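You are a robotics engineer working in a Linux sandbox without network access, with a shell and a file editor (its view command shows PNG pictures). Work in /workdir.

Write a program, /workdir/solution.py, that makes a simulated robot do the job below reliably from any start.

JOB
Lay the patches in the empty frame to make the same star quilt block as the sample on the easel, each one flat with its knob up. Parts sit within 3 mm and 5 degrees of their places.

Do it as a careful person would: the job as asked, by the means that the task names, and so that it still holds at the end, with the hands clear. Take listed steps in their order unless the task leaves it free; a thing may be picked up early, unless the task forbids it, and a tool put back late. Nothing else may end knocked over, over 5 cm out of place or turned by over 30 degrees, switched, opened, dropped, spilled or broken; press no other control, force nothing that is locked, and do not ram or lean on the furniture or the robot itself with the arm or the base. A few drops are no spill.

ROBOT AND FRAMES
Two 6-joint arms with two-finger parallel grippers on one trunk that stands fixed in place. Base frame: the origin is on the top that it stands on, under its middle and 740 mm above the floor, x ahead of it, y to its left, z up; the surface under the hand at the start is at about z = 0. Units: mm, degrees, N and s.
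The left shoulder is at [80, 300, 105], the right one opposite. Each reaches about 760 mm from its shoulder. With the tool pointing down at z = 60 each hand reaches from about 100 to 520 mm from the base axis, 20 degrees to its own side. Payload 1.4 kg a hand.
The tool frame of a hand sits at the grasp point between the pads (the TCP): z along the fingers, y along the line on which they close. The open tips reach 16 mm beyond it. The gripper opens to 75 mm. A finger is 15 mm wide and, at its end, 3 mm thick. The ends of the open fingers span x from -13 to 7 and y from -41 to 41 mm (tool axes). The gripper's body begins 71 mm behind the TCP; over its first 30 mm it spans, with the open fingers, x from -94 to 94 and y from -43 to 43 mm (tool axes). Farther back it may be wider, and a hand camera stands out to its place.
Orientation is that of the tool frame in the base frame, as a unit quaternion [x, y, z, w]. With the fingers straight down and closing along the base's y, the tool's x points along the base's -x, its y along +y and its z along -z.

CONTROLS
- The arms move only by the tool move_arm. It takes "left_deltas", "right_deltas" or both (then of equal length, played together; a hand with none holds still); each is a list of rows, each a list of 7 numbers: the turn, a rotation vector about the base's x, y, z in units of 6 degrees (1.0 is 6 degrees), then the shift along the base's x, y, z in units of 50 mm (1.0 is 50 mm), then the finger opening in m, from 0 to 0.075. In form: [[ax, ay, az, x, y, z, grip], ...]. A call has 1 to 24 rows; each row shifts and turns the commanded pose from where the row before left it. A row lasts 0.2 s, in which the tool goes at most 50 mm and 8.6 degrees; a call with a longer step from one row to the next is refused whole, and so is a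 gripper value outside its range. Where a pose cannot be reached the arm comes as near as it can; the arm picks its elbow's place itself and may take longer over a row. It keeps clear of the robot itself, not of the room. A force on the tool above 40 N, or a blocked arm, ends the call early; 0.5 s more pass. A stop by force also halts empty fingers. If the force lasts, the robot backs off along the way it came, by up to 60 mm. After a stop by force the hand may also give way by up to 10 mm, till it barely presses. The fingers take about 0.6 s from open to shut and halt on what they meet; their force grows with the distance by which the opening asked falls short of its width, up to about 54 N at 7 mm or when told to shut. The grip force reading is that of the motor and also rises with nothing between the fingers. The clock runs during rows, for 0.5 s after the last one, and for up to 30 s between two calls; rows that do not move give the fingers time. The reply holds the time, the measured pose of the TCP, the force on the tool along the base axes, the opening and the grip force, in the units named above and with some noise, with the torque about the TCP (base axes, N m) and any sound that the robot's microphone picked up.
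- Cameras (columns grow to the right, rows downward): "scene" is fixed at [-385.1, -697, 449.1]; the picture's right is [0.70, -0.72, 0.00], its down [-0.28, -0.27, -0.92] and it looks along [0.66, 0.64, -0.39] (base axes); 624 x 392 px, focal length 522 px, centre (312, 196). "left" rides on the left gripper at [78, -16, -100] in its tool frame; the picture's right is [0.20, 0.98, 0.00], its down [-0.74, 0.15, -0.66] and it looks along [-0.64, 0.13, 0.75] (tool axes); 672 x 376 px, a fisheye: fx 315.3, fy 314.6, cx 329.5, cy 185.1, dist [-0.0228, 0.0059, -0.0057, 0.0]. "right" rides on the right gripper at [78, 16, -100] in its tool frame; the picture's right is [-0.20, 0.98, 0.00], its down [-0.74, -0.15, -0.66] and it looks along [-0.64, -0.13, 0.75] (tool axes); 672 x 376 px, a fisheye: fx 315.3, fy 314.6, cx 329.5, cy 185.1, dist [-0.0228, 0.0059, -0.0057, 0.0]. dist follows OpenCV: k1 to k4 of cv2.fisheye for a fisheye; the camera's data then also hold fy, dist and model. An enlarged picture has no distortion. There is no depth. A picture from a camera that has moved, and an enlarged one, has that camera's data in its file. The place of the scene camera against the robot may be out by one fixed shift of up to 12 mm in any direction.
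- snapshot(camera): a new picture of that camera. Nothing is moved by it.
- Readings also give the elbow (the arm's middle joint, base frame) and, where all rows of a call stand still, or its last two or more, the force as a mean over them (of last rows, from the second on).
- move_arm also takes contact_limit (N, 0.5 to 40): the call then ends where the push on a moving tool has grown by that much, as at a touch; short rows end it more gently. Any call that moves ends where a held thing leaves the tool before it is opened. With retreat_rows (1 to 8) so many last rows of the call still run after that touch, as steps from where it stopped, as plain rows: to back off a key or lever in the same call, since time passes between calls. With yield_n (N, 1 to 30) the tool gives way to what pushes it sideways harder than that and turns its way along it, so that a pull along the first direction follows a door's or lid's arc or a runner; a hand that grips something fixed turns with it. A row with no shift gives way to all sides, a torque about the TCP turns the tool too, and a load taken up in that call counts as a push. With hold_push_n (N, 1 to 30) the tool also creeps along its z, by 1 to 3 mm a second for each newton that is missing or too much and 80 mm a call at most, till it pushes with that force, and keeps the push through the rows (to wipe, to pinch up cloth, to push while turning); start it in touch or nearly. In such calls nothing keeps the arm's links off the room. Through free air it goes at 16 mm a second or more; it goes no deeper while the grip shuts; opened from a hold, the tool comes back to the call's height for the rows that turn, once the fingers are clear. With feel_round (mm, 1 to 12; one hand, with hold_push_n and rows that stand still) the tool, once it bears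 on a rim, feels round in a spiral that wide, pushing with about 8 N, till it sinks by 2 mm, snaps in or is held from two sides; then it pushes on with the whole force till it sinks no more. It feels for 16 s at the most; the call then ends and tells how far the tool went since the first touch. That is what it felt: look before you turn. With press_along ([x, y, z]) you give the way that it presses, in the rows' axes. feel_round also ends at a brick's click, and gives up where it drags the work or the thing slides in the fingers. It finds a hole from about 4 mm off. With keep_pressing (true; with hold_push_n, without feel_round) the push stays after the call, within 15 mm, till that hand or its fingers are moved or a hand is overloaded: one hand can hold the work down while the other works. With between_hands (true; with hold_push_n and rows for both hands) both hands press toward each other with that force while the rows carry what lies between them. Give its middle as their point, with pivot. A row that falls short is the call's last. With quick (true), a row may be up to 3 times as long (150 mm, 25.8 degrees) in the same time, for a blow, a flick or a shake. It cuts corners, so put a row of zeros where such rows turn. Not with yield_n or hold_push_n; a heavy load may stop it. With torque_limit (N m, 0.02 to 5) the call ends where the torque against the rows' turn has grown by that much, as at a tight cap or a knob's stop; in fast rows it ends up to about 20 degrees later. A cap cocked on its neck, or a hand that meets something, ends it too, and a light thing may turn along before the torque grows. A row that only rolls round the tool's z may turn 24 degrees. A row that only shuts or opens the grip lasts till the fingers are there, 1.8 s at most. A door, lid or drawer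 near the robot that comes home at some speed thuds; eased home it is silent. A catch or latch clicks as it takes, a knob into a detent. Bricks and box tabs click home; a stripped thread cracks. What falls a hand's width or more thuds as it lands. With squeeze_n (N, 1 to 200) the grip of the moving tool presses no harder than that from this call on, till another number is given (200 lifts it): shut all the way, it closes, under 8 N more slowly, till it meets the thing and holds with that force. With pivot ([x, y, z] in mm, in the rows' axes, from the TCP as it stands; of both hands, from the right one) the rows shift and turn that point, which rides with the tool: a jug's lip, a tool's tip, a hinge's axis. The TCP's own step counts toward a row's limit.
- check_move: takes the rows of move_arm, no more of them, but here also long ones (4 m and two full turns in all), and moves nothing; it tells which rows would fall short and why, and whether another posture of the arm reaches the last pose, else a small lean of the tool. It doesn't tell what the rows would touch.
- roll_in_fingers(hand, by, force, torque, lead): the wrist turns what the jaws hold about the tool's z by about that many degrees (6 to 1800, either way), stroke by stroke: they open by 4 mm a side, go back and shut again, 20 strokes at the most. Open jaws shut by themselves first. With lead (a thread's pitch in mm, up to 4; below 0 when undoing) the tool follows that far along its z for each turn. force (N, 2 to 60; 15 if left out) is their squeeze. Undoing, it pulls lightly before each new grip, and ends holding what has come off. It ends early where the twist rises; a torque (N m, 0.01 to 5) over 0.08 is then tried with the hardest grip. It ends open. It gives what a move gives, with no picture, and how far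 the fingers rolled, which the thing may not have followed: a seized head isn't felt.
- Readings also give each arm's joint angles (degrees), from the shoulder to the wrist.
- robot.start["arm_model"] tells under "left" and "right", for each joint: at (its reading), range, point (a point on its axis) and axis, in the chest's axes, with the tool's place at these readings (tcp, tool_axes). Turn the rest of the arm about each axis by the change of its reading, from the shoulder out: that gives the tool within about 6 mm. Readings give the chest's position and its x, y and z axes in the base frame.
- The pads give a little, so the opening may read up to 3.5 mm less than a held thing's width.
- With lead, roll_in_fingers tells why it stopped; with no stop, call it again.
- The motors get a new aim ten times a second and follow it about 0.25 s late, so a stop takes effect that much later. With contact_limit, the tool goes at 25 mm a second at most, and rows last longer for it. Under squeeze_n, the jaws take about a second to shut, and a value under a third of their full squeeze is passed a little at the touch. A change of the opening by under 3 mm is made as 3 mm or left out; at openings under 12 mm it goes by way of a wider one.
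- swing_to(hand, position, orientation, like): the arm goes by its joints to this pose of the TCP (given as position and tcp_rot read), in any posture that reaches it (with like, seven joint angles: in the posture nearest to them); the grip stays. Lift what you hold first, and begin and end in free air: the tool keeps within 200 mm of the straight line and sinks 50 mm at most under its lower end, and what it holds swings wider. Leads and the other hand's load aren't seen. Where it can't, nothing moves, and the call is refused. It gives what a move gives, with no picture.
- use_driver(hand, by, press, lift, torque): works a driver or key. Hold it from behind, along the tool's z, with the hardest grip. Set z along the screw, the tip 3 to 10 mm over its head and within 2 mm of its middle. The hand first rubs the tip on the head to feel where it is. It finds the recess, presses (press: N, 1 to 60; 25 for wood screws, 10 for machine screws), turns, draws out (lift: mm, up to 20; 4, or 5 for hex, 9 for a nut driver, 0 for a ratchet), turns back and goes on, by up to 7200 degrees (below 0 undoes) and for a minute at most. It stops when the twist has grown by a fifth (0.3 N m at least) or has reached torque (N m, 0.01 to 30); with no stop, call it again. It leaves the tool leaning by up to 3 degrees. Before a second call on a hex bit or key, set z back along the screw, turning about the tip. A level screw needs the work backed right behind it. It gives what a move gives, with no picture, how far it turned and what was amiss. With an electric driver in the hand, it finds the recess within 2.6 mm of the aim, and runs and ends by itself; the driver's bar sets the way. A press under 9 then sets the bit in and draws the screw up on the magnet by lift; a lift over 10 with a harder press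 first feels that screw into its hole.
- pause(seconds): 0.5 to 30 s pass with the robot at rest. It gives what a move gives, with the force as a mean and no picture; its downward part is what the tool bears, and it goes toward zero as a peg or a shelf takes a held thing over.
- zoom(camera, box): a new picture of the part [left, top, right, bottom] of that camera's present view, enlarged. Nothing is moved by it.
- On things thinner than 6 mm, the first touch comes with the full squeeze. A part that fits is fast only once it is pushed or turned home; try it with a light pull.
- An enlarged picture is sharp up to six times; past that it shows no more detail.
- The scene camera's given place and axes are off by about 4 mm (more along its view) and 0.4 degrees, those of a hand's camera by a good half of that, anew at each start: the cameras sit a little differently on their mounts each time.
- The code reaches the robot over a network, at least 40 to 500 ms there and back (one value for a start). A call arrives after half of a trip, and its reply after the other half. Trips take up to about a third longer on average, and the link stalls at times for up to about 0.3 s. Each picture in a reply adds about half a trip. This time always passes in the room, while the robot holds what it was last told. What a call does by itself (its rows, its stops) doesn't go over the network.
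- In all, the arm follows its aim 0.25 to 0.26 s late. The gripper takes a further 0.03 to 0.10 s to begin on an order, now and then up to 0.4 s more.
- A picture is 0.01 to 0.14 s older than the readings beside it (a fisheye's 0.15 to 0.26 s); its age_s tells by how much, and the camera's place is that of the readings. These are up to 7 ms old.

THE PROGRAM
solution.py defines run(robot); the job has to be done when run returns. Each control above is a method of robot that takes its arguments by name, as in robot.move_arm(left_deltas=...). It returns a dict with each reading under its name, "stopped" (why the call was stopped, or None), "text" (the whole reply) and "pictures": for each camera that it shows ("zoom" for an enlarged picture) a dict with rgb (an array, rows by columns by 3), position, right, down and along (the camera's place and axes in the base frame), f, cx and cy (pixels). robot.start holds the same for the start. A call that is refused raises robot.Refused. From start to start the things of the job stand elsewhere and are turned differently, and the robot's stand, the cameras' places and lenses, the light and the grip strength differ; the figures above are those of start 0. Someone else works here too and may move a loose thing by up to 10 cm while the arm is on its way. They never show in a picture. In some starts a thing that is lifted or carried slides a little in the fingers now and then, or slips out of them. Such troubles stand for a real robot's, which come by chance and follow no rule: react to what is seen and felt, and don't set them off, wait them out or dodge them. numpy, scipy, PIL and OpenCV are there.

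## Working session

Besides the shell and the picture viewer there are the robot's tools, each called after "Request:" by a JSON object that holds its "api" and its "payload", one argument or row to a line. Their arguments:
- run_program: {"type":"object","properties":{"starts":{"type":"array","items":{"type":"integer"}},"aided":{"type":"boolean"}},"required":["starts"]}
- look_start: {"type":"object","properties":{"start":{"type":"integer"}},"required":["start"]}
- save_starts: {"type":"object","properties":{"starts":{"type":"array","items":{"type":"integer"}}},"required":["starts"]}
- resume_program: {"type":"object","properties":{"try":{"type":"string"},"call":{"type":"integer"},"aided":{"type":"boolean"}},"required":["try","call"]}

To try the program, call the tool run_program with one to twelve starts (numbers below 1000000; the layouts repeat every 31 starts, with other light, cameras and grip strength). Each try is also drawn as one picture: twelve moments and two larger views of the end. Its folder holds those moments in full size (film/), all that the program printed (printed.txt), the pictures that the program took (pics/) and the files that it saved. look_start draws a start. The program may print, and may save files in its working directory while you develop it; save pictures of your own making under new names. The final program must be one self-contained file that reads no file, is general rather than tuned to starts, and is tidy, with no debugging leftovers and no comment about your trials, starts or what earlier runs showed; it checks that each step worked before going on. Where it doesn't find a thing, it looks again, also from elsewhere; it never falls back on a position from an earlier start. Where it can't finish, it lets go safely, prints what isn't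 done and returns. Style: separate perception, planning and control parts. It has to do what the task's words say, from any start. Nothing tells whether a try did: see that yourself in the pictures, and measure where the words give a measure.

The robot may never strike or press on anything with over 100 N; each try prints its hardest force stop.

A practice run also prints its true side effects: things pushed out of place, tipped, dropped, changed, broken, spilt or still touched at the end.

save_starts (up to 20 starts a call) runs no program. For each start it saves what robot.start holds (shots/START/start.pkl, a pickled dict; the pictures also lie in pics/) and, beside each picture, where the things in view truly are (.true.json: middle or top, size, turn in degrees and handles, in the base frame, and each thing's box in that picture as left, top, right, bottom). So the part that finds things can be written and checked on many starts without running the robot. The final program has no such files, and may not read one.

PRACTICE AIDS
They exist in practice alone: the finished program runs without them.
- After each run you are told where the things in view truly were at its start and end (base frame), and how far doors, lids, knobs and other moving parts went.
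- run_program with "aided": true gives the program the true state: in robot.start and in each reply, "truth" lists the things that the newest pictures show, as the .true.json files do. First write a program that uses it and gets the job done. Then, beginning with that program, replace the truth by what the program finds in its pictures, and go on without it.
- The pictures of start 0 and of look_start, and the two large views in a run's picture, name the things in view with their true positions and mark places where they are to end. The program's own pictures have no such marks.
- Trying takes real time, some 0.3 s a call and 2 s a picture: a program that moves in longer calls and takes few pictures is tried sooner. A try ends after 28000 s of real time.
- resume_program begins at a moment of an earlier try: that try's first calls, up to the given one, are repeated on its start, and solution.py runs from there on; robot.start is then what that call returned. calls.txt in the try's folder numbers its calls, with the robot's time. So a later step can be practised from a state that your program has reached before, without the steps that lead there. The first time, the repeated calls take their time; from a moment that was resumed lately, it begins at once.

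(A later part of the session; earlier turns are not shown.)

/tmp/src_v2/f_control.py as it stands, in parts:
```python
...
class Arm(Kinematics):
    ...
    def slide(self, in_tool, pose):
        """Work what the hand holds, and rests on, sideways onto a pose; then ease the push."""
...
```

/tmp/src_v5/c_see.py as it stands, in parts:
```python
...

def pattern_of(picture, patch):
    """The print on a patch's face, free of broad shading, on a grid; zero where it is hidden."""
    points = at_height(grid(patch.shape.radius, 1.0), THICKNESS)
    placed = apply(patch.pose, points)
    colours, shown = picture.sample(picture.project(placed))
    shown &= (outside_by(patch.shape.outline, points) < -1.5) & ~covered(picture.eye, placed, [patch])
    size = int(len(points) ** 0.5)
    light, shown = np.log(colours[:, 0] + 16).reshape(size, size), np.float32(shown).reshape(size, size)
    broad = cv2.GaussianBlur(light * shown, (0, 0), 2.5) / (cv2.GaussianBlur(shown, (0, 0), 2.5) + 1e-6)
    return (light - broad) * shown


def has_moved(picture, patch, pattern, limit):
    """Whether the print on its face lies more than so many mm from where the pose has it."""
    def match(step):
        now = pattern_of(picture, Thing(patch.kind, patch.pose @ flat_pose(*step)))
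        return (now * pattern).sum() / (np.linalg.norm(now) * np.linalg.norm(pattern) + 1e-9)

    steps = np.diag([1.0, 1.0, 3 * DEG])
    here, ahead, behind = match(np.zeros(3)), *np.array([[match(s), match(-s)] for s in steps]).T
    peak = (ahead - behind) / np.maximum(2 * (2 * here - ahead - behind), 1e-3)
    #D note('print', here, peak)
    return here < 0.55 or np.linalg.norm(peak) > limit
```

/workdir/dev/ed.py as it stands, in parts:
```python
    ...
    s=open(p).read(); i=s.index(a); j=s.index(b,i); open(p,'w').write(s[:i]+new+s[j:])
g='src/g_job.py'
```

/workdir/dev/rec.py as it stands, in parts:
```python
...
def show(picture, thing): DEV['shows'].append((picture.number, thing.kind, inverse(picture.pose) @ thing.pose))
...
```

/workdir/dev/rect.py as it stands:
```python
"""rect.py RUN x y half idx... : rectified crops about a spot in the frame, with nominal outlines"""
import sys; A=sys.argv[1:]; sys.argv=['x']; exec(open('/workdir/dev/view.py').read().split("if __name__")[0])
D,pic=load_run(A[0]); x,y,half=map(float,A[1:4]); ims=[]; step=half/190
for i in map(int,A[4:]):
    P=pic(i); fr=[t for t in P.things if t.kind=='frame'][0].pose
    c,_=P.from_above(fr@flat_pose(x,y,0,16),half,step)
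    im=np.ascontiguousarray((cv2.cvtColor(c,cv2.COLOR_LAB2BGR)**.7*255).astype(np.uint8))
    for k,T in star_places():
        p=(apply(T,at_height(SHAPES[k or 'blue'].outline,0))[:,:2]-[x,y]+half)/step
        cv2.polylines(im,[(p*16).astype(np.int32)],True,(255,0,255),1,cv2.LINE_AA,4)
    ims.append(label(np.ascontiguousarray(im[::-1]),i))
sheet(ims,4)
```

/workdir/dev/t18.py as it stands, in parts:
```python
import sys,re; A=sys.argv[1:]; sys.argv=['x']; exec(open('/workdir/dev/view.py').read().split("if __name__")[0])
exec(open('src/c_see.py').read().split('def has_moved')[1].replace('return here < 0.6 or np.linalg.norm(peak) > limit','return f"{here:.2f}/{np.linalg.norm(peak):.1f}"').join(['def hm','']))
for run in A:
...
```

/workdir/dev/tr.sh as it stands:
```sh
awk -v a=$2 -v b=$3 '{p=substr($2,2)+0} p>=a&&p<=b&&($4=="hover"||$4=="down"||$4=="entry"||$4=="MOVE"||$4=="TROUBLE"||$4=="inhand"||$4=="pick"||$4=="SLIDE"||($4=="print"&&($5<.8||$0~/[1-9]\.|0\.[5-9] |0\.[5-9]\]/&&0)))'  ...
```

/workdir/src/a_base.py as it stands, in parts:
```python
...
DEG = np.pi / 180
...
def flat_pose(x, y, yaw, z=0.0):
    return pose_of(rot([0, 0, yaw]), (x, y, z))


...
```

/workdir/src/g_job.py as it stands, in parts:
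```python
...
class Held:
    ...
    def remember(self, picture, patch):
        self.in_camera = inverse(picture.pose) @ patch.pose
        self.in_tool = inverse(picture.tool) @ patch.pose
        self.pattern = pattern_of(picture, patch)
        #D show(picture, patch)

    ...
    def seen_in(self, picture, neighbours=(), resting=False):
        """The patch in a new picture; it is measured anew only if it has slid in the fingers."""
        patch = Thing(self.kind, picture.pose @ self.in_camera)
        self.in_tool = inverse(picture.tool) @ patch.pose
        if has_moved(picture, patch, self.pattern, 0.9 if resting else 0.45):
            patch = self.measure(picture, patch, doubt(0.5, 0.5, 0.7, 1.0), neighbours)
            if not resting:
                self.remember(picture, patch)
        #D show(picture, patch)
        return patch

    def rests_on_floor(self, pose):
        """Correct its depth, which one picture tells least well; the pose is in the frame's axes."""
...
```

```bash
cd /workdir; cp -r src /tmp/src_v6; cat dev/ed.py; python3 - <<'EOF'
import re
def sub(f,a,b):
    s=open(f).read(); assert s.count(a)==1,(a,s.count(a)); open(f,'w').write(s.replace(a,b))
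c='src/c_see.py'; g='src/g_job.py'
sub(c,'''def has_moved(picture, patch, pattern, limit):
    """Whether the print on its face lies more than so many mm from where the pose has it."""''','''def slide_of(picture, patch, pattern):
    """How far the print on its face lies from where the pose has it, in steps of SLIDE_STEP."""''')
sub(c,'''    steps = np.diag([1.0, 1.0, 3 * DEG])
''','''    steps = np.diag(SLIDE_STEP)
''')
sub(c,'''    return here < 0.55 or np.linalg.norm(peak) > limit''','''    return peak if here > 0.55 else np.full(3, np.inf)''')
sub(c,'''def pattern_of(picture, patch):''','''SLIDE_STEP = np.array([1.0, 1.0, 3 * DEG])


def pattern_of(picture, patch):''')
sub(g,'''        if has_moved(picture, patch, self.pattern, 0.9 if resting else 0.45):
''','''        slide = slide_of(picture, patch, self.pattern)
        if np.linalg.norm(slide) > (0.9 if resting else 0.45):
''')
sub(g,'''                self.remember(picture, patch)
        #D show(picture, patch)
''','''                self.remember(picture, patch)
        elif resting:
            patch.pose = patch.pose @ flat_pose(0, 0, slide[2] * SLIDE_STEP[2])
        #D show(picture, patch)
''')
EOF
python3 dev/build.py; cat dev/ev.py; cat dev/x_faults.py; cat dev/rec.py
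```

```text
def sub(p,*pairs):
    s=open(p).read()
    for a,b in pairs:
        assert s.count(a)==1,(p,a,s.count(a)); s=s.replace(a,b)
    open(p,'w').write(s)
def cut(p,a,b,new):
    s=open(p).read(); i=s.index(a); j=s.index(b,i); open(p,'w').write(s[:i]+new+s[j:])
g='src/g_job.py'
2037 lines
"""ev.py RUNGLOB: only the unusual events of a run"""
import sys,glob,re,numpy as np
moved=False
for d in sorted(glob.glob(f'/workdir/runs/{sys.argv[1]}*')):
    print('==',d[14:]); out=[]; last=None; n=0
    for l in open(d+'/notes.txt'):
        m=re.match(r'\[(\d+) p(-?\d+) (\d+)s\] (\S+) ?(.*)',l)
        if not m: continue
        c,p,t,k,r=m.groups(); v=[float(x) for x in re.findall(r'-?\d+\.?\d*',r)]; s=None
        moved=k=='print' or moved and k=='inhand'
        if len(sys.argv)>2 and not int(sys.argv[2])<=int(p)<=int(sys.argv[3]): continue
        if k=='MOVE': w=r.split(); s=f'\n{c}/p{p} {w[0][:3]}{w[1][0].upper()}{"* CLEAR" if "CLEAR" in r else "*" if "relay" in r else ""}({v[1]:.0f},{v[2]:.0f})'
        elif k=='DROP': s=f'DROP {r.split()[0]}({v[0]:.0f},{v[1]:.0f},{v[2]:.0f})'
        elif k=='KNOB': s='k-' if 'False' in r else f'K[p{p} {v[1]} ({v[2]:.0f},{v[3]:.0f},{v[4]:.0f})]'
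        elif k=='SLIDE': s='SLIDE'+r.replace(' ',',').replace(',,',',')
        elif k=='inhand' and moved: s=f'ih[{np.linalg.norm(v[:3]):.1f}mm {np.linalg.norm(v[3:6]):.0f}° {v[6]}]' if v and (np.linalg.norm(v[:3])>1.5 or np.linalg.norm(v[3:6])>4 or v[6]<.7) else None if v else 'ih-None'
        elif k=='TROUBLE' and r!='dropped': s='T:'+r.replace('the ','').replace('patch ','')[:34]
        elif k in('OFF','UNCLEAR'): s=k+' '+r[:26]
        elif k=='search': s='s'
        elif k=='NOREACH': s='NR'
        elif k=='BLOCK': s='INSPECT'
        elif k=='down' and v[2]>3.5: s='blocked'
        elif k=='pick' and (not v or v[6]<.75): s=f'pk[p{p} {v[6] if v else None}]'
        if s and s==last and s[0]!='\n': n+=1; out[-1]=f'{s}x{n}'
        elif s: out.append(s); last,n=s,1
    print('\n'.join(x for x in ' '.join(out).split('\n') if len(x.split())>2))
# practice only: let go of the held patch, or hold it askew, at chosen moments, to try the recovery
_travel, _take, _line_up = Arm.travel, Job.take, Job.line_up
FAULT = dict(n=0, now=None, job=None, rng=None)
def drop(arm):
    arm.grip = 20.0; arm.send([arm.aim] * 2); arm.grip = 0.0; arm.send([arm.aim] * 4)
    note('DROP', FAULT['now'], (arm.pose @ FAULT['job'].held.in_tool)[:3, 3]); FAULT['now'] = None
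    raise Trouble('dropped')
def take(self, move):
    FAULT['now'] = None; FAULT['job'] = self
    if FAULT['rng'] is None: FAULT['rng'] = np.random.default_rng(int(self.loose[0].pose[0, 3] * 100) % 1000)
    r = FAULT['rng']; FAULT['n'] += 1
    if FAULT['n'] % 4 == 2:
        tilt, turn, down = r.uniform(-10, 10), r.uniform(-15, 15), r.uniform(0, 3); nominal = move.grip
        move.grip = raised(flat_pose(0, 0, turn * DEG) @ nominal @ pose_of(place=PINCH) @ pose_of(rot([0, tilt * DEG, 0])) @ pose_of(place=-PINCH), down)
        _take(self, move); h = self.held; back = inverse(h.in_tool) @ inverse(nominal) @ move.grip @ h.in_tool
        h.in_tool, h.in_camera = h.in_tool @ back, h.in_camera @ back
        note('SLIDE', round(tilt), round(turn), round(down)); return
    _take(self, move)
    if move.place and FAULT['n'] % 5 == 0 and FAULT['n'] < 26: FAULT['now'] = str(r.choice(['way', 'way', 'over', 'over', 'hover']))
def travel(self, pose):
    if FAULT['now'] in ('way', 'over') and FAULT['job'].held:
        aims = self.arcs(map(self.aim_for, self.way_to(pose)), 30.0); r = FAULT['rng']
        if FAULT['now'] == 'way': k = r.integers(2, len(aims))
        else: k = r.choice([i for i, a in enumerate(aims) if distance(a, FAULT['job'].frame.pose) < 125]) + 1
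        self.send(aims[:k]); drop(self)
    _travel(self, pose)
def line_up(self, pose, frame):
    if FAULT['now'] == 'hover':
        arm = self.held.arm; arm.come_down(self.held.tool_for(frame @ shifted(pose, np.r_[FAULT['rng'].normal(0, 2.5, 2), 0])), 5); drop(arm)
    return _line_up(self, pose, frame)
Arm.travel, Job.take, Job.line_up = travel, take, line_up

# ---------------- development only ----------------
import pickle, time
UN = np.r_[1, 1, 1, [1 / DEG] * 3]
np.set_printoptions(suppress=True, precision=1, linewidth=220, legacy='1.25')
DEV = dict(pics=[], keep=[], shows=[], truth=None, t=0, calls=0, file=None)
def note(*a):
    if DEV['file'] is None: DEV['file'] = open('notes.txt', 'w')
    def f(v):
        if isinstance(v, (float, np.floating)): return f'{v:.2f}'
        if isinstance(v, (tuple, list)): return '(' + ' '.join(map(f, v)) + ')'
        return str(v)
    print(f"[{DEV['calls']} p{len(DEV['pics']) - 1} {DEV['t']:.0f}s]", *map(f, a), file=DEV['file'], flush=True)
def keep(name, *a):
    def plain(v):
        if isinstance(v, Thing): return (v.kind, v.pose.copy())
        if isinstance(v, list): return [plain(x) for x in v]
        return v
    DEV['keep'].append((name, len(DEV['pics']) - 1, *map(plain, a))); finish()
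def show(picture, thing): DEV['shows'].append((picture.number, thing.kind, inverse(picture.pose) @ thing.pose))
def truth_in_frame(place):
    T = DEV['truth'] or []
    return [(t['name'][:2], t['centre'], t['yaw'], t['tilt']) for t in T if 'patch' in t['name'] and (t['centre'][2] > 12 or t['tilt']) and t not in DEV.setdefault('told', []) and not DEV['told'].append(t)]
_init = Picture.__init__
def _picture(self, shot, arm, tool, opening):
    _init(self, shot, arm, tool, opening); self.number = len(DEV['pics'])
    DEV['pics'].append(dict(shot={k: v for k, v in shot.items() if k != 'rgb'}, hand=arm.hand, tool=tool, opening=opening, errors=arm.errors.copy(), truth=DEV['truth'], call=DEV['calls']))
    if self.number % 10 == 0: finish()
Picture.__init__ = _picture
def finish(): pickle.dump({k: v for k, v in DEV.items() if k != 'file'}, open('dev.pkl', 'wb'))
def record(robot):
    DEV['start'] = {k: v for k, v in robot.start.items() if k != 'pictures'}
    class R:
        def __getattr__(self, name):
            v = getattr(robot, name)
            if name in ('start', 'Refused'): return v
            def call(**k):
                r = v(**k); DEV['calls'] += 1; DEV['t'] = r.get('time_s', DEV['t'])
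                if r.get('truth'): DEV['truth'] = r['truth']
                return r
            return call
    return R()
```

Request:
{"api": "run_program", "payload": {
  "starts": [146,147,148,149,150,151,152,153,154,155,156,157]
}}

```text
start 146: the program ran to its end; ended at 861 s after 482 calls; force stops 0; side effects: none; picture: runs/029_start146/film.png
truly, at the start (base frame, mm): centre patch middle [619.0, 64.0, 11.0], turned -75.0 degrees; blue point patch middle [371.0, 271.0, 11.0], turned 88.0 degrees; blue point patch middle [296.0, 298.0, 11.0], turned -179.0 degrees; blue point patch middle [404.0, -271.0, 11.0], turned -117.0 degrees; green point patch middle [234.0, -211.0, 11.0], turned -107.0 degrees; green point patch middle [387.0, 204.0, 11.0], turned 175.0 degrees; green point patch middle [525.0, 240.0, 11.0], turned 161.0 degrees; green point patch middle [531.0, -338.0, 11.0], turned 62.0 degrees; large triangle patch middle [137.0, 194.0, 11.0], turned -130.0 degrees; large triangle patch middle [486.0, -170.0, 11.0], turned 159.0 degrees; large triangle patch middle [338.0, -470.0, 11.0], turned -99.0 degrees; large triangle patch middle [489.0, -1.0, 11.0], turned -145.0 degrees; corner patch middle [90.0, 9.0, 11.0], turned 39.0 degrees; corner patch middle [257.0, 132.0, 11.0], turned 166.0 degrees; corner patch middle [257.0, -368.0, 11.0], turned 6.0 degrees; thread spool middle [460.0, 480.0, 25.0], turned -90.0 degrees
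truly, at the end (base frame, mm): centre patch middle [310.0, -49.0, 19.0], turned -90.0 degrees; blue point patch middle [377.0, -27.0, 19.0], turned -90.0 degrees; blue point patch middle [333.0, -117.0, 19.0], turned 180.0 degrees; blue point patch middle [286.0, 17.0, 19.0], turned 0.0 degrees; blue point patch middle [244.0, -72.0, 19.0], turned 90.0 degrees; green point patch middle [377.0, -73.0, 19.0], turned -90.0 degrees; green point patch middle [335.0, 17.0, 19.0], turned 0.0 degrees; green point patch middle [242.0, -26.0, 19.0], turned 91.0 degrees; green point patch middle [287.0, -116.0, 19.0], turned 180.0 degrees; large triangle patch middle [241.0, -50.0, 19.0], turned 90.0 degrees; large triangle patch middle [311.0, 19.0, 19.0], turned 0.0 degrees; large triangle patch middle [379.0, -49.0, 19.0], turned -90.0 degrees; large triangle patch middle [310.0, -119.0, 19.0], turned -180.0 degrees; corner patch middle [242.0, 18.0, 19.0], turned 180.0 degrees; corner patch middle [378.0, -118.0, 19.0], turned 0.0 degrees; corner patch middle [378.0, 18.0, 19.0], turned 90.0 degrees
laid 17 worst 1.6

start 147: the program ran to its end; ended at 899 s after 458 calls; force stops 0; side effects: none; picture: runs/029_start147/film.png
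truly, at the start (base frame, mm): centre patch middle [397.0, -28.0, 11.0], turned -105.0 degrees; blue point patch middle [94.0, -15.0, 11.0], turned -14.0 degrees; blue point patch middle [364.0, -497.0, 11.0], turned -17.0 degrees; blue point patch middle [203.0, -100.0, 11.0], turned -96.0 degrees; blue point patch middle [220.0, -520.0, 11.0], turned -100.0 degrees; green point patch middle [471.0, -486.0, 11.0], turned -60.0 degrees; green point patch middle [34.0, 152.0, 11.0], turned -22.0 degrees; green point patch middle [73.0, -86.0, 11.0], turned 82.0 degrees; green point patch middle [295.0, -530.0, 11.0], turned -15.0 degrees; large triangle patch middle [388.0, 149.0, 11.0], turned -98.0 degrees; large triangle patch middle [475.0, -590.0, 11.0], turned 160.0 degrees; large triangle patch middle [246.0, -609.0, 11.0], turned -176.0 degrees; large triangle patch middle [417.0, -230.0, 11.0], turned 85.0 degrees; corner patch middle [395.0, -675.0, 11.0], turned -176.0 degrees; corner patch middle [175.0, -25.0, 11.0], turned 58.0 degrees; corner patch middle [253.0, 161.0, 11.0], turned 57.0 degrees
truly, at the end (base frame, mm): centre patch middle [260.0, -251.0, 19.0], turned -180.0 degrees; blue point patch middle [283.0, -318.0, 19.0], turned 180.0 degrees; blue point patch middle [236.0, -183.0, 19.0], turned -1.0 degrees; blue point patch middle [192.0, -274.0, 19.0], turned 90.0 degrees; blue point patch middle [327.0, -227.0, 19.0], turned -89.0 degrees; green point patch middle [284.0, -183.0, 19.0], turned 0.0 degrees; green point patch middle [237.0, -317.0, 19.0], turned 180.0 degrees; green point patch middle [194.0, -227.0, 19.0], turned 90.0 degrees; green point patch middle [328.0, -274.0, 19.0], turned -90.0 degrees; large triangle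 patch middle [192.0, -251.0, 19.0], turned 90.0 degrees; large triangle patch middle [260.0, -319.0, 19.0], turned 180.0 degrees; large triangle patch middle [259.0, -182.0, 19.0], turned 0.0 degrees; large triangle patch middle [329.0, -250.0, 19.0], turned -90.0 degrees; corner patch middle [192.0, -318.0, 19.0], turned 180.0 degrees; corner patch middle [328.0, -182.0, 19.0], turned 0.0 degrees; corner patch middle [328.0, -318.0, 19.0], turned -90.0 degrees
laid 17 worst 1.4

start 148: the program ran to its end; ended at 887 s after 451 calls; force stops 0; side effects: none; picture: runs/029_start148/film.png
truly, at the start (base frame, mm): centre patch middle [517.0, 218.0, 11.0], turned 63.0 degrees; blue point patch middle [186.0, 308.0, 11.0], turned 72.0 degrees; blue point patch middle [278.0, -430.0, 11.0], turned 173.0 degrees; blue point patch middle [309.0, 397.0, 11.0], turned -114.0 degrees; blue point patch middle [123.0, 66.0, 11.0], turned -127.0 degrees; green point patch middle [363.0, -441.0, 11.0], turned 4.0 degrees; green point patch middle [386.0, 295.0, 11.0], turned 19.0 degrees; green point patch middle [161.0, -265.0, 11.0], turned -8.0 degrees; large triangle patch middle [153.0, 439.0, 11.0], turned -136.0 degrees; large triangle patch middle [494.0, -296.0, 11.0], turned -120.0 degrees; large triangle patch middle [373.0, -271.0, 11.0], turned 175.0 degrees; large triangle patch middle [511.0, -70.0, 11.0], turned 86.0 degrees; corner patch middle [249.0, -167.0, 11.0], turned -9.0 degrees; corner patch middle [256.0, 211.0, 11.0], turned 29.0 degrees; corner patch middle [343.0, 202.0, 11.0], turned -54.0 degrees; corner patch middle [161.0, -155.0, 11.0], turned 45.0 degrees
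truly, at the end (base frame, mm): centre patch middle [310.0, 0.0, 19.0], turned 0.0 degrees; blue point patch middle [286.0, 67.0, 19.0], turned 0.0 degrees; blue point patch middle [333.0, -67.0, 19.0], turned 179.0 degrees; blue point patch middle [377.0, 23.0, 19.0], turned -90.0 degrees; blue point patch middle [242.0, -23.0, 19.0], turned 91.0 degrees; green point patch middle [377.0, -24.0, 19.0], turned -90.0 degrees; green point patch middle [243.0, 24.0, 19.0], turned 90.0 degrees; green point patch middle [333.0, 67.0, 19.0], turned 0.0 degrees; green point patch middle [286.0, -67.0, 19.0], turned 180.0 degrees; large triangle patch middle [309.0, 69.0, 19.0], turned 0.0 degrees; large triangle patch middle [241.0, 0.0, 19.0], turned 90.0 degrees; large triangle patch middle [379.0, 0.0, 19.0], turned -90.0 degrees; large triangle patch middle [309.0, -68.0, 19.0], turned 180.0 degrees; corner patch middle [378.0, -68.0, 19.0], turned -180.0 degrees; corner patch middle [242.0, -68.0, 19.0], turned 180.0 degrees; corner patch middle [378.0, 68.0, 19.0], turned -90.0 degrees
laid 17 worst 1.2

start 149: the program ran to its end; ended at 1313 s after 632 calls; force stops 0; side effects: none; picture: runs/029_start149/film.png
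truly, at the start (base frame, mm): centre patch middle [450.0, -65.0, 11.0], turned 45.0 degrees; blue point patch middle [240.0, -131.0, 11.0], turned 19.0 degrees; blue point patch middle [491.0, -730.0, 11.0], turned -142.0 degrees; blue point patch middle [148.0, -196.0, 11.0], turned -59.0 degrees; blue point patch middle [445.0, -498.0, 11.0], turned -139.0 degrees; green point patch middle [299.0, -597.0, 11.0], turned 83.0 degrees; green point patch middle [314.0, -93.0, 11.0], turned -155.0 degrees; green point patch middle [537.0, -358.0, 11.0], turned 91.0 degrees; green point patch middle [224.0, -613.0, 11.0], turned 168.0 degrees; large triangle patch middle [312.0, 115.0, 11.0], turned -159.0 degrees; large triangle patch middle [308.0, -519.0, 11.0], turned 169.0 degrees; large triangle patch middle [74.0, -461.0, 11.0], turned -134.0 degrees; large triangle patch middle [467.0, -340.0, 11.0], turned -79.0 degrees; corner patch middle [403.0, -584.0, 11.0], turned 0.0 degrees; corner patch middle [111.0, 86.0, 11.0], turned 110.0 degrees; corner patch middle [285.0, -7.0, 11.0], turned 139.0 degrees
truly, at the end (base frame, mm): centre patch middle [309.0, -299.0, 19.0], turned 0.0 degrees; blue point patch middle [378.0, -276.0, 19.0], turned -90.0 degrees; blue point patch middle [333.0, -366.0, 19.0], turned -180.0 degrees; blue point patch middle [242.0, -323.0, 19.0], turned 90.0 degrees; blue point patch middle [286.0, -232.0, 19.0], turned 0.0 degrees; green point patch middle [242.0, -275.0, 19.0], turned 90.0 degrees; green point patch middle [377.0, -323.0, 19.0], turned -90.0 degrees; green point patch middle [286.0, -365.0, 19.0], turned -180.0 degrees; green point patch middle [333.0, -232.0, 19.0], turned 0.0 degrees; large triangle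 patch middle [378.0, -301.0, 19.0], turned -90.0 degrees; large triangle patch middle [310.0, -368.0, 19.0], turned 180.0 degrees; large triangle patch middle [241.0, -300.0, 19.0], turned 90.0 degrees; large triangle patch middle [310.0, -231.0, 19.0], turned 0.0 degrees; corner patch middle [242.0, -232.0, 19.0], turned 90.0 degrees; corner patch middle [242.0, -368.0, 19.0], turned 0.0 degrees; corner patch middle [378.0, -232.0, 19.0], turned 90.0 degrees
laid 17 worst 2.0

start 150: the program ran to its end; ended at 950 s after 545 calls; force stops 0; side effects: none; picture: runs/029_start150/film.png
truly, at the start (base frame, mm): centre patch middle [361.0, -26.0, 11.0], turned -87.0 degrees; blue point patch middle [387.0, -490.0, 11.0], turned -82.0 degrees; blue point patch middle [452.0, -6.0, 11.0], turned -15.0 degrees; blue point patch middle [552.0, -355.0, 11.0], turned -27.0 degrees; green point patch middle [63.0, -525.0, 11.0], turned -82.0 degrees; green point patch middle [242.0, 88.0, 11.0], turned 141.0 degrees; green point patch middle [566.0, -11.0, 11.0], turned -87.0 degrees; green point patch middle [342.0, -359.0, 11.0], turned -45.0 degrees; large triangle patch middle [351.0, 183.0, 11.0], turned 125.0 degrees; large triangle patch middle [478.0, -550.0, 11.0], turned -80.0 degrees; large triangle patch middle [266.0, -554.0, 11.0], turned 89.0 degrees; large triangle patch middle [482.0, -232.0, 11.0], turned 96.0 degrees; corner patch middle [242.0, -430.0, 11.0], turned -65.0 degrees; corner patch middle [241.0, 258.0, 11.0], turned -65.0 degrees; corner patch middle [450.0, -370.0, 11.0], turned 15.0 degrees; thread spool middle [460.0, 330.0, 25.0], turned -90.0 degrees
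truly, at the end (base frame, mm): centre patch middle [310.0, -200.0, 19.0], turned -90.0 degrees; blue point patch middle [287.0, -133.0, 19.0], turned 0.0 degrees; blue point patch middle [378.0, -176.0, 19.0], turned -90.0 degrees; blue point patch middle [243.0, -223.0, 19.0], turned 90.0 degrees; blue point patch middle [333.0, -266.0, 19.0], turned 180.0 degrees; green point patch middle [243.0, -176.0, 19.0], turned 90.0 degrees; green point patch middle [376.0, -223.0, 19.0], turned -90.0 degrees; green point patch middle [286.0, -267.0, 19.0], turned 180.0 degrees; green point patch middle [333.0, -133.0, 19.0], turned 0.0 degrees; large triangle patch middle [310.0, -269.0, 19.0], turned 180.0 degrees; large triangle patch middle [241.0, -199.0, 19.0], turned 90.0 degrees; large triangle patch middle [379.0, -201.0, 19.0], turned -90.0 degrees; large triangle patch middle [309.0, -132.0, 19.0], turned 0.0 degrees; corner patch middle [378.0, -132.0, 19.0], turned -90.0 degrees; corner patch middle [378.0, -268.0, 19.0], turned 180.0 degrees; corner patch middle [242.0, -268.0, 19.0], turned -90.0 degrees
laid 17 worst 1.5

start 151: the program ran to its end; ended at 978 s after 498 calls; force stops 0; side effects: none; picture: runs/029_start151/film.png
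truly, at the start (base frame, mm): centre patch middle [526.0, 9.0, 11.0], turned 115.0 degrees; blue point patch middle [358.0, 25.0, 11.0], turned -155.0 degrees; blue point patch middle [149.0, -388.0, 11.0], turned 110.0 degrees; blue point patch middle [205.0, 94.0, 11.0], turned -18.0 degrees; blue point patch middle [320.0, -393.0, 11.0], turned 158.0 degrees; green point patch middle [297.0, -462.0, 11.0], turned -108.0 degrees; green point patch middle [243.0, 231.0, 11.0], turned 156.0 degrees; green point patch middle [373.0, -46.0, 11.0], turned 104.0 degrees; green point patch middle [419.0, -509.0, 11.0], turned 62.0 degrees; large triangle patch middle [452.0, 186.0, 11.0], turned 127.0 degrees; large triangle patch middle [404.0, -401.0, 11.0], turned 104.0 degrees; large triangle patch middle [384.0, -635.0, 11.0], turned 23.0 degrees; large triangle patch middle [485.0, -258.0, 11.0], turned 6.0 degrees; corner patch middle [504.0, -360.0, 11.0], turned -75.0 degrees; corner patch middle [61.0, -89.0, 11.0], turned -53.0 degrees; corner patch middle [127.0, 54.0, 11.0], turned 151.0 degrees
truly, at the end (base frame, mm): centre patch middle [309.0, -201.0, 19.0], turned -90.0 degrees; blue point patch middle [333.0, -269.0, 19.0], turned -180.0 degrees; blue point patch middle [285.0, -134.0, 19.0], turned 0.0 degrees; blue point patch middle [243.0, -224.0, 19.0], turned 90.0 degrees; blue point patch middle [376.0, -176.0, 19.0], turned -90.0 degrees; green point patch middle [243.0, -176.0, 19.0], turned 90.0 degrees; green point patch middle [287.0, -267.0, 19.0], turned -180.0 degrees; green point patch middle [376.0, -224.0, 19.0], turned -90.0 degrees; green point patch middle [333.0, -134.0, 19.0], turned 0.0 degrees; large triangle patch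 middle [309.0, -270.0, 19.0], turned -180.0 degrees; large triangle patch middle [378.0, -199.0, 19.0], turned -90.0 degrees; large triangle patch middle [241.0, -200.0, 19.0], turned 90.0 degrees; large triangle patch middle [309.0, -133.0, 19.0], turned 0.0 degrees; corner patch middle [242.0, -269.0, 19.0], turned 90.0 degrees; corner patch middle [241.0, -133.0, 19.0], turned 0.0 degrees; corner patch middle [378.0, -269.0, 19.0], turned 90.0 degrees
laid 17 worst 1.9

start 152: the program ran to its end; ended at 947 s after 482 calls; force stops 0; side effects: none; picture: runs/029_start152/film.png
truly, at the start (base frame, mm): centre patch middle [385.0, 81.0, 11.0], turned 12.0 degrees; blue point patch middle [240.0, 129.0, 11.0], turned -61.0 degrees; blue point patch middle [372.0, -535.0, 11.0], turned -85.0 degrees; blue point patch middle [212.0, 24.0, 11.0], turned 21.0 degrees; blue point patch middle [163.0, -308.0, 11.0], turned -90.0 degrees; green point patch middle [184.0, -481.0, 11.0], turned 28.0 degrees; green point patch middle [170.0, 224.0, 11.0], turned -170.0 degrees; green point patch middle [514.0, -258.0, 11.0], turned 152.0 degrees; green point patch middle [428.0, -344.0, 11.0], turned -22.0 degrees; large triangle patch middle [446.0, 239.0, 11.0], turned 4.0 degrees; large triangle patch middle [506.0, -120.0, 11.0], turned -6.0 degrees; large triangle patch middle [145.0, -576.0, 11.0], turned -72.0 degrees; large triangle patch middle [342.0, -441.0, 11.0], turned -177.0 degrees; corner patch middle [467.0, -517.0, 11.0], turned -40.0 degrees; corner patch middle [152.0, -165.0, 11.0], turned -11.0 degrees; corner patch middle [510.0, 25.0, 11.0], turned -76.0 degrees
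truly, at the end (base frame, mm): centre patch middle [310.0, -149.0, 19.0], turned 0.0 degrees; blue point patch middle [376.0, -128.0, 19.0], turned -90.0 degrees; blue point patch middle [242.0, -173.0, 19.0], turned 90.0 degrees; blue point patch middle [286.0, -82.0, 19.0], turned 0.0 degrees; blue point patch middle [333.0, -216.0, 19.0], turned 180.0 degrees; green point patch middle [333.0, -83.0, 19.0], turned 0.0 degrees; green point patch middle [286.0, -217.0, 19.0], turned 180.0 degrees; green point patch middle [243.0, -126.0, 19.0], turned 90.0 degrees; green point patch middle [377.0, -173.0, 19.0], turned -90.0 degrees; large triangle patch middle [309.0, -219.0, 19.0], turned -180.0 degrees; large triangle patch middle [241.0, -151.0, 19.0], turned 90.0 degrees; large triangle patch middle [311.0, -82.0, 19.0], turned 0.0 degrees; large triangle patch middle [379.0, -150.0, 19.0], turned -90.0 degrees; corner patch middle [242.0, -218.0, 19.0], turned 90.0 degrees; corner patch middle [378.0, -82.0, 19.0], turned -90.0 degrees; corner patch middle [378.0, -218.0, 19.0], turned -90.0 degrees
laid 17 worst 1.6

start 153: the program ran to its end; ended at 940 s after 496 calls; force stops 0; side effects: none; picture: runs/029_start153/film.png
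truly, at the start (base frame, mm): centre patch middle [530.0, 311.0, 11.0], turned -176.0 degrees; blue point patch middle [467.0, 33.0, 11.0], turned -157.0 degrees; blue point patch middle [548.0, -108.0, 11.0], turned 68.0 degrees; blue point patch middle [187.0, 449.0, 11.0], turned -11.0 degrees; blue point patch middle [388.0, -148.0, 11.0], turned -15.0 degrees; green point patch middle [451.0, 567.0, 11.0], turned -116.0 degrees; green point patch middle [365.0, 561.0, 11.0], turned 50.0 degrees; green point patch middle [335.0, -71.0, 11.0], turned 5.0 degrees; large triangle patch middle [402.0, 430.0, 11.0], turned -168.0 degrees; large triangle patch middle [481.0, -315.0, 11.0], turned -157.0 degrees; large triangle patch middle [302.0, -321.0, 11.0], turned -90.0 degrees; large triangle patch middle [119.0, -20.0, 11.0], turned -121.0 degrees; corner patch middle [318.0, -183.0, 11.0], turned -12.0 degrees; corner patch middle [121.0, 100.0, 11.0], turned 118.0 degrees; corner patch middle [375.0, 261.0, 11.0], turned -73.0 degrees; corner patch middle [470.0, -179.0, 11.0], turned 77.0 degrees
truly, at the end (base frame, mm): centre patch middle [310.0, 100.0, 19.0], turned 180.0 degrees; blue point patch middle [378.0, 123.0, 19.0], turned -91.0 degrees; blue point patch middle [333.0, 33.0, 19.0], turned -180.0 degrees; blue point patch middle [288.0, 167.0, 19.0], turned 0.0 degrees; blue point patch middle [243.0, 77.0, 19.0], turned 90.0 degrees; green point patch middle [286.0, 34.0, 19.0], turned -180.0 degrees; green point patch middle [244.0, 122.0, 19.0], turned 90.0 degrees; green point patch middle [333.0, 167.0, 19.0], turned 0.0 degrees; green point patch middle [377.0, 76.0, 19.0], turned -90.0 degrees; large triangle patch middle [378.0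, 100.0, 19.0], turned -90.0 degrees; large triangle patch middle [241.0, 100.0, 19.0], turned 90.0 degrees; large triangle patch middle [309.0, 31.0, 19.0], turned 180.0 degrees; large triangle patch middle [311.0, 168.0, 19.0], turned 0.0 degrees; corner patch middle [242.0, 32.0, 19.0], turned 90.0 degrees; corner patch middle [242.0, 168.0, 19.0], turned 180.0 degrees; corner patch middle [378.0, 168.0, 19.0], turned -90.0 degrees
laid 17 worst 1.3

start 154: the program ran to its end; ended at 925 s after 491 calls; force stops 0; side effects: none; picture: runs/029_start154/film.png
truly, at the start (base frame, mm): centre patch middle [421.0, 96.0, 11.0], turned -173.0 degrees; blue point patch middle [400.0, -509.0, 11.0], turned -179.0 degrees; blue point patch middle [94.0, 110.0, 11.0], turned -14.0 degrees; blue point patch middle [178.0, -276.0, 11.0], turned -23.0 degrees; green point patch middle [449.0, -435.0, 11.0], turned 43.0 degrees; green point patch middle [311.0, 57.0, 11.0], turned -34.0 degrees; green point patch middle [508.0, -195.0, 11.0], turned 116.0 degrees; large triangle patch middle [360.0, 335.0, 11.0], turned -112.0 degrees; large triangle patch middle [504.0, -330.0, 11.0], turned -164.0 degrees; large triangle patch middle [324.0, -391.0, 11.0], turned -3.0 degrees; large triangle patch middle [320.0, -286.0, 11.0], turned -3.0 degrees; corner patch middle [158.0, -57.0, 11.0], turned -72.0 degrees; corner patch middle [384.0, 219.0, 11.0], turned 163.0 degrees; corner patch middle [254.0, 314.0, 11.0], turned -94.0 degrees; corner patch middle [227.0, -404.0, 11.0], turned 22.0 degrees; thread spool middle [460.0, 430.0, 25.0], turned -90.0 degrees
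truly, at the end (base frame, mm): centre patch middle [309.0, -100.0, 19.0], turned 180.0 degrees; blue point patch middle [287.0, -34.0, 19.0], turned 0.0 degrees; blue point patch middle [376.0, -78.0, 19.0], turned -90.0 degrees; blue point patch middle [243.0, -123.0, 19.0], turned 90.0 degrees; blue point patch middle [334.0, -167.0, 19.0], turned -180.0 degrees; green point patch middle [376.0, -123.0, 19.0], turned -88.0 degrees; green point patch middle [242.0, -79.0, 19.0], turned 90.0 degrees; green point patch middle [334.0, -34.0, 19.0], turned 0.0 degrees; green point patch middle [287.0, -168.0, 19.0], turned -180.0 degrees; large triangle patch middle [309.0, -32.0, 19.0], turned 0.0 degrees; large triangle patch middle [309.0, -169.0, 19.0], turned -180.0 degrees; large triangle patch middle [241.0, -101.0, 19.0], turned 90.0 degrees; large triangle patch middle [379.0, -101.0, 19.0], turned -90.0 degrees; corner patch middle [242.0, -168.0, 19.0], turned 90.0 degrees; corner patch middle [243.0, -32.0, 19.0], turned 180.0 degrees; corner patch middle [378.0, -168.0, 19.0], turned 90.0 degrees
laid 17 worst 2.1

start 155: the program ran to its end; ended at 858 s after 476 calls; force stops 0; side effects: none; picture: runs/029_start155/film.png
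truly, at the start (base frame, mm): centre patch middle [244.0, 288.0, 11.0], turned -117.0 degrees; blue point patch middle [88.0, -111.0, 11.0], turned -122.0 degrees; blue point patch middle [293.0, -494.0, 11.0], turned 140.0 degrees; blue point patch middle [255.0, 63.0, 11.0], turned 38.0 degrees; blue point patch middle [250.0, -286.0, 11.0], turned 117.0 degrees; green point patch middle [123.0, -199.0, 11.0], turned 55.0 degrees; green point patch middle [346.0, 211.0, 11.0], turned 9.0 degrees; green point patch middle [364.0, 62.0, 11.0], turned 74.0 degrees; green point patch middle [181.0, -328.0, 11.0], turned -97.0 degrees; large triangle patch middle [481.0, 310.0, 11.0], turned -118.0 degrees; large triangle patch middle [458.0, -272.0, 11.0], turned 8.0 degrees; large triangle patch middle [302.0, -401.0, 11.0], turned 152.0 degrees; large triangle patch middle [491.0, -151.0, 11.0], turned 86.0 degrees; corner patch middle [129.0, -433.0, 11.0], turned 12.0 degrees; corner patch middle [605.0, 74.0, 11.0], turned 30.0 degrees; corner patch middle [407.0, -468.0, 11.0], turned -42.0 degrees
truly, at the end (base frame, mm): centre patch middle [309.0, -100.0, 19.0], turned -180.0 degrees; blue point patch middle [334.0, -167.0, 19.0], turned 180.0 degrees; blue point patch middle [242.0, -125.0, 19.0], turned 90.0 degrees; blue point patch middle [286.0, -34.0, 19.0], turned 0.0 degrees; blue point patch middle [377.0, -76.0, 19.0], turned -90.0 degrees; green point patch middle [286.0, -167.0, 19.0], turned -180.0 degrees; green point patch middle [243.0, -77.0, 19.0], turned 90.0 degrees; green point patch middle [333.0, -33.0, 19.0], turned 0.0 degrees; green point patch middle [376.0, -121.0, 19.0], turned -90.0 degrees; large triangle patch middle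 [308.0, -32.0, 19.0], turned 0.0 degrees; large triangle patch middle [378.0, -99.0, 19.0], turned -90.0 degrees; large triangle patch middle [241.0, -101.0, 19.0], turned 90.0 degrees; large triangle patch middle [309.0, -169.0, 19.0], turned 180.0 degrees; corner patch middle [378.0, -32.0, 19.0], turned 0.0 degrees; corner patch middle [242.0, -32.0, 19.0], turned -180.0 degrees; corner patch middle [378.0, -168.0, 19.0], turned -90.0 degrees
laid 17 worst 2.0

start 156: the program ran to its end; ended at 892 s after 433 calls; force stops 0; side effects: none; picture: runs/029_start156/film.png
truly, at the start (base frame, mm): centre patch middle [526.0, 413.0, 11.0], turned 4.0 degrees; blue point patch middle [179.0, 422.0, 11.0], turned -104.0 degrees; blue point patch middle [179.0, 14.0, 11.0], turned 154.0 degrees; blue point patch middle [335.0, 587.0, 11.0], turned -138.0 degrees; blue point patch middle [340.0, -210.0, 11.0], turned -60.0 degrees; green point patch middle [267.0, 477.0, 11.0], turned -85.0 degrees; green point patch middle [284.0, 388.0, 11.0], turned -131.0 degrees; green point patch middle [479.0, 134.0, 11.0], turned -122.0 degrees; large triangle patch middle [406.0, 439.0, 11.0], turned -130.0 degrees; large triangle patch middle [444.0, -79.0, 11.0], turned 85.0 degrees; large triangle patch middle [102.0, 122.0, 11.0], turned 31.0 degrees; large triangle patch middle [514.0, 283.0, 11.0], turned 30.0 degrees; corner patch middle [369.0, 0.0, 11.0], turned -2.0 degrees; corner patch middle [162.0, 507.0, 11.0], turned 107.0 degrees; corner patch middle [476.0, 582.0, 11.0], turned 177.0 degrees; corner patch middle [366.0, -72.0, 11.0], turned 155.0 degrees
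truly, at the end (base frame, mm): centre patch middle [311.0, 200.0, 19.0], turned 0.0 degrees; blue point patch middle [286.0, 268.0, 19.0], turned 0.0 degrees; blue point patch middle [378.0, 224.0, 19.0], turned -90.0 degrees; blue point patch middle [242.0, 176.0, 19.0], turned 90.0 degrees; blue point patch middle [333.0, 133.0, 19.0], turned -180.0 degrees; green point patch middle [288.0, 134.0, 19.0], turned 180.0 degrees; green point patch middle [333.0, 267.0, 19.0], turned 0.0 degrees; green point patch middle [378.0, 175.0, 19.0], turned -90.0 degrees; green point patch middle [243.0, 223.0, 19.0], turned 90.0 degrees; large triangle patch middle [379.0, 200.0, 19.0], turned -90.0 degrees; large triangle patch middle [309.0, 132.0, 19.0], turned -180.0 degrees; large triangle patch middle [241.0, 200.0, 19.0], turned 90.0 degrees; large triangle patch middle [310.0, 268.0, 19.0], turned 0.0 degrees; corner patch middle [242.0, 268.0, 19.0], turned 90.0 degrees; corner patch middle [242.0, 132.0, 19.0], turned -90.0 degrees; corner patch middle [378.0, 132.0, 19.0], turned 90.0 degrees
laid 17 worst 1.8

start 157: the program ran to its end; ended at 1100 s after 522 calls; force stops 0; side effects: none; picture: runs/029_start157/film.png
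truly, at the start (base frame, mm): centre patch middle [560.0, 208.0, 11.0], turned 27.0 degrees; blue point patch middle [269.0, 159.0, 11.0], turned -47.0 degrees; blue point patch middle [299.0, -276.0, 11.0], turned 12.0 degrees; blue point patch middle [443.0, 166.0, 11.0], turned -166.0 degrees; green point patch middle [457.0, -407.0, 11.0], turned 60.0 degrees; green point patch middle [494.0, 85.0, 11.0], turned -92.0 degrees; green point patch middle [115.0, 0.0, 11.0], turned -102.0 degrees; large triangle patch middle [337.0, 448.0, 11.0], turned 138.0 degrees; large triangle patch middle [484.0, -162.0, 11.0], turned 146.0 degrees; large triangle patch middle [265.0, -433.0, 11.0], turned 6.0 degrees; large triangle patch middle [490.0, -43.0, 11.0], turned 171.0 degrees; corner patch middle [460.0, -261.0, 11.0], turned -94.0 degrees; corner patch middle [395.0, 298.0, 11.0], turned -7.0 degrees; corner patch middle [256.0, 307.0, 11.0], turned 97.0 degrees; corner patch middle [210.0, -337.0, 11.0], turned 97.0 degrees; thread spool middle [600.0, 320.0, 25.0], turned -90.0 degrees
truly, at the end (base frame, mm): centre patch middle [309.0, 0.0, 19.0], turned 0.0 degrees; blue point patch middle [287.0, 66.0, 19.0], turned 0.0 degrees; blue point patch middle [242.0, -23.0, 19.0], turned 90.0 degrees; blue point patch middle [377.0, 23.0, 19.0], turned -89.0 degrees; blue point patch middle [334.0, -67.0, 19.0], turned 180.0 degrees; green point patch middle [377.0, -23.0, 19.0], turned -90.0 degrees; green point patch middle [243.0, 24.0, 19.0], turned 90.0 degrees; green point patch middle [335.0, 66.0, 19.0], turned 0.0 degrees; green point patch middle [287.0, -68.0, 19.0], turned 180.0 degrees; large triangle patch middle [378.0, 0.0, 19.0], turned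 -90.0 degrees; large triangle patch middle [242.0, 0.0, 19.0], turned 90.0 degrees; large triangle patch middle [310.0, 68.0, 19.0], turned 0.0 degrees; large triangle patch middle [310.0, -69.0, 19.0], turned 180.0 degrees; corner patch middle [242.0, -68.0, 19.0], turned 0.0 degrees; corner patch middle [378.0, 68.0, 19.0], turned -90.0 degrees; corner patch middle [242.0, 68.0, 19.0], turned 180.0 degrees
laid 17 worst 1.5
```

```bash
cd /workdir; export OMP_NUM_THREADS=1 OPENBLAS_NUM_THREADS=1; cp solution.py /tmp/sol_029.py; python3 dev/ev.py 029
```

```text
== 029_start146
73/p28 corR(258,-371) pk[p29 0.25] T:corner is not where it was s 
448/p136 greR(542,-335) INSPECT
== 029_start147
419/p139 greR(43,139) INSPECT
== 029_start148
416/p130 greR(169,-276) INSPECT
== 029_start149
215/p72 larR(291,-526) pk[p73 0.07] T:large is not where it was s 
224/p74 larR(63,-464) INSPECT 
280/p92 cenR(441,-71) INSPECT 
401/p129 greR(291,-592) blocked OFF centre [ 1.6  2.1  0.   0. 
429/p137 cenR* CLEAR(299,-302) s 
467/p147 bluR(125,-193) ih[0.1mm 0° 0.65] 
536/p165 bluR(347,-608) UNCLEAR large [-71.4   0. ] INSPECT sx4 K[p180 0.85 (223,-305,10)] 
578/p180 larR* CLEAR(223,-305) s 
592/p182 larR(216,-482) INSPECT
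== 029_start150
44/p20 corR(211,6) pk[p21 0.0] T:corner is not where it was s 
506/p150 greR(558,-37) INSPECT
== 029_start151
457/p138 greR(218,128) INSPECT
== 029_start152
398/p123 greR(186,159) pk[p124 0.0] T:green is not where it was sx2 
412/p126 greR(257,127) NR 
447/p135 bluR(186,-352) INSPECT
== 029_start153
101/p38 corR(460,-178) blocked 
163/p56 larR(471,-318) INSPECT 
237/p77 larL(112,-20) pk[p78 0.06] T:large is not where it was s 
427/p135 bluR(543,-119) INSPECT
== 029_start154
207/p64 larR(316,-388) INSPECT 
458/p138 bluR(159,-280) INSPECT
== 029_start155
444/p138 greR(132,-197) INSPECT
== 029_start156
389/p126 bluR(321,-204) INSPECT
== 029_start157
205/p67 larR(477,-169) INSPECT 
317/p100 bluL(257,159) pk[p101 0.02] T:blue is not where it was s 
479/p150 greL(543,429) INSPECT
```

```bash
cd /workdir; export OMP_NUM_THREADS=1 OPENBLAS_NUM_THREADS=1; sh dev/tr.sh 029_start149 129 183; grep -n "inspect large" runs/029_start149/notes.txt | cut -c1-230 | tail -9; python3 dev/rect.py 029_start149 0 0 110 129 137 168 169 170 171 172 173 174 175 176 181
```

```text
p129 MOVE green right 0.00 [ 291.2 -592.5] [-58.2 31.8] lay lean -0.00
p130 pick ([ 0.9 1. -0. 0.5 -0.1 0.1] 1.00 0.83)
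p131 inhand ([-2.1 0.1 0.5 0.5 -0.2 -1. ] 1.00 0.64)
p131 entry [-0.5 0.6 0. 0. 0. 0. ] 0.80
p133 hover [ 0.1 0.6 -0.3 0.1 -0.2 -0.4]
p134 down [ 2.6 1.4 3.7 0.6 -0.5 -0.1]
p135 hover [ 0.3 -0.1 0.3 -0. 0.1 0. ]
p136 down [ 0.2 0.8 0.1 0.6 -0.2 -0.4]
p137 MOVE centre right 9.69 [ 298.9 -301.9] [314. -96.] relay CLEAR lean -0.00
p139 MOVE centre right 0.00 [315. -95.4] [0. 0.] lay lean -0.00
p140 pick ([-0.4 -0.8 0.1 0.1 -0.1 -0.2] 1.00 0.84)
p141 inhand ([ 0.5 -0.1 1.5 -0.1 -0.5 0.1] 1.00 0.77)
p141 entry [-0.4 0.2 0. 0. 0. 0. ] 1.30
p142 print 0.73 [ 0.1 0.1 -0. ]
p143 print 0.71 [ 0.1 0.1 -0. ]
p143 hover [-0.1 0.9 0.3 0.1 0. -0.1]
p144 print 0.71 [ 0.1 0.1 -0. ]
p144 hover [-0.1 0.9 -1.3 0.1 0. 0. ]
p145 print 0.71 [ 0.1 0.1 -0. ]
p145 hover [-0. 0.5 -0.3 -0.1 0.3 -0.1]
p146 print 0.70 [ 0.1 0.1 -0.1]
p146 down [-0.8 -0.4 -0.2 0.1 -0.2 -0.2]
p147 MOVE blue right 1.34 [ 125.4 -193.4] [-58.2 -31.8] lay lean -5.00
p148 pick ([ 0.7 -1.2 0.7 -0. 0. -0.3] 0.95 0.88)
p149 inhand ([-1. -0.1 0.8 0.2 0.1 0.2] 0.98 0.57)
p149 entry [-0.9 -0.4 0. 0. 0. 0. ] 0.71
p150 print 0.77 [ 0.1 -0.2 -0.3]
p151 print 0.79 [ 0.1 -0.2 -0.3]
p151 hover [-0.4 0.8 1. 0.2 -0. 0.2]
p152 print 0.77 [ 0.1 -0.3 -0.3]
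p152 hover [-0.7 -0.5 0.8 0.1 -0.3 0.1]
p153 print 0.77 [ 0.1 -0.3 -0.4]
p153 inhand ([-0.1 0. 0. 0. 0. -0. ] 0.65 0.51)
p153 hover [ 0.1 -1. 1.3 0.3 -0.2 0.1]
p154 hover [-0.3 -0.3 1.3 -0. -0.2 0.1]
p155 down [-0. 1.1 0.5 0.1 0.3 0.1]
p156 MOVE green right 2.51 [ 531.2 -356.9] [-31.8 -58.2] lay lean -0.00
p157 pick ([ 1.7 2.7 1.3 0.6 0. -0.5] 1.00 0.78)
p158 inhand ([-0.2 0.5 1. 1.3 0.2 0.2] 1.00 0.62)
p158 entry [0.1 0.8 0. 0. 0. 0. ] 1.47
p159 print 0.68 [-0.1 0.3 -0. ]
p160 print 0.68 [-0.2 0.4 0.1]
p160 hover [-0.1 -0.5 0.2 0.1 0.1 -0. ]
p161 print 0.67 [-0.1 0.4 0. ]
p161 down [-0.5 0.7 0.7 -0.1 -0.1 0.1]
p162 MOVE blue right 24.97 [ 471. -725.6] [ 346. -608.] relay lean 35.00
p163 pick ([ 3.2 1.4 1.6 0. -0.7 0.1] 1.00 0.82)
p164 inhand ([ 0.5 -0.8 -2.2 0.8 -0.5 -0.1] 0.96 0.69)
p165 print 0.72 [ 0.3 -0.1 1.5]
p165 inhand ([-0.3 0.1 -0.2 1.5 -0.2 1.1] 0.94 0.71)
p165 MOVE blue right 0.00 [ 346.9 -608.1] [ 31.8 -58.2] lay lean -0.00
p166 pick ([ 0.5 -0.2 0.2 -0.1 -0.6 0.1] 0.94 0.75)
p167 inhand ([-0.2 -1.9 2.2 -0.7 0.6 -0.3] 1.00 0.62)
p167 entry [-0.3 0.9 0. 0. 0. 0. ] 1.42
p168 print 0.76 [-0.1 0. 0.1]
p169 print 0.75 [-0.1 0. 0.1]
p169 hover [-0.4 -0.4 -0.8 0.1 0.2 -0.1]
p170 print 0.76 [-0.1 0. 0.1]
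p170 down [ 0.8 0.4 0.7 -0.1 -0.1 0.3]
p180 MOVE large right 9.58 [ 222.9 -305. ] [ 218. -480.] relay CLEAR lean -0.00
p182 MOVE large right 0.00 [ 216.3 -482.4] [-71.4 0. ] lay lean -0.00
p183 pick ([-0.6 0.7 0. -0.1 -0. -0.1] 0.91 0.97)
444:[309 p103 675s] inspect large [ 0.  -0.2] (([-0.8 -0.6 -0.4] 0.90) ([ 0.1 -0.1 -0.1] 0.98) ([ 0.3 -0.1  0.1] 0.95) ([ 0.1 -0.  -0. ] 0.95) ([ 0.1 -0.1 -0.1] 0.98))
853:[567 p176 1152s] inspect large [ 0.9 -0.4] (([0.1 0.2 0. ] 0.98) ([-0.   0.2 -0. ] 0.97) ([ 0.   0.2 -0.1] 0.97) ([-0.   0.1  0.1] 0.00) ([-0.   0.1 -0.1] 0.96))
857:[567 p176 1152s] inspect large [-0.1  1. ] (([ 0.  0. -0.] 0.98) ([ 0.1  0.2 -0. ] 0.00) ([0.  0.2 0. ] 0.99) ([0.  0.2 0. ] 0.94) ([ 0.1  0.2 -0. ] 0.00))
861:[567 p176 1152s] inspect large [-0.5  0.4] (([-0.9  0.4 -0.2] 0.38) ([-0.5  1.7 -0.4] 0.45) ([-1.  -0.4  0.6] 0.39) ([ 0.3 -0.   0.3] 0.41) ([-0.5  0.8 -0.6] 0.45))
866:[567 p176 1152s] inspect large [-0.2 -0.2] (([-0.  -0.3 -0.3] 0.84) ([-0.2 -0.3 -0.4] 0.98) ([ 0.1 -0.3 -0.1] 0.95) ([ 0.  -0.1 -0.3] 0.97) ([-0.1 -0.3 -0.4] 0.98))
962:[630 p195 1303s] inspect large [ 0.7 -0.2] (([0.2 0.2 0. ] 0.99) ([ 0.1 -0.  -0. ] 0.97) ([ 0.1 -0.  -0.1] 0.97) ([ 0.1 -0.1  0.1] 0.00) ([ 0.1  0.  -0. ] 0.98))
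966:[630 p195 1303s] inspect large [-0.2  1.1] (([ 0.1  0.  -0.1] 0.97) ([ 0.2  0.1 -0.1] 0.00) ([ 0.1  0.1 -0.1] 0.99) ([ 0.1  0.1 -0.1] 0.96) ([ 0.1  0.1 -0.1] 0.00))
970:[630 p195 1303s] inspect large [-0.9  0.3] (([-0.1 -0.   0. ] 0.98) ([-0.2 -0.1  0. ] 0.98) ([-0.2 -0.2  0.1] 0.91) ([-0.1  0.  -0. ] 1.00) ([-0.3 -0.1  0. ] 0.98))
974:[630 p195 1303s] inspect large [-0.1 -0.3] (([-0.1 -0.1  0.1] 0.85) ([-0.2 -0.1  0.1] 0.98) ([ 0.2 -0.2  0.3] 0.96) ([-0.1 -0.   0.2] 0.98) ([-0.2 -0.2  0.1] 0.98))
```

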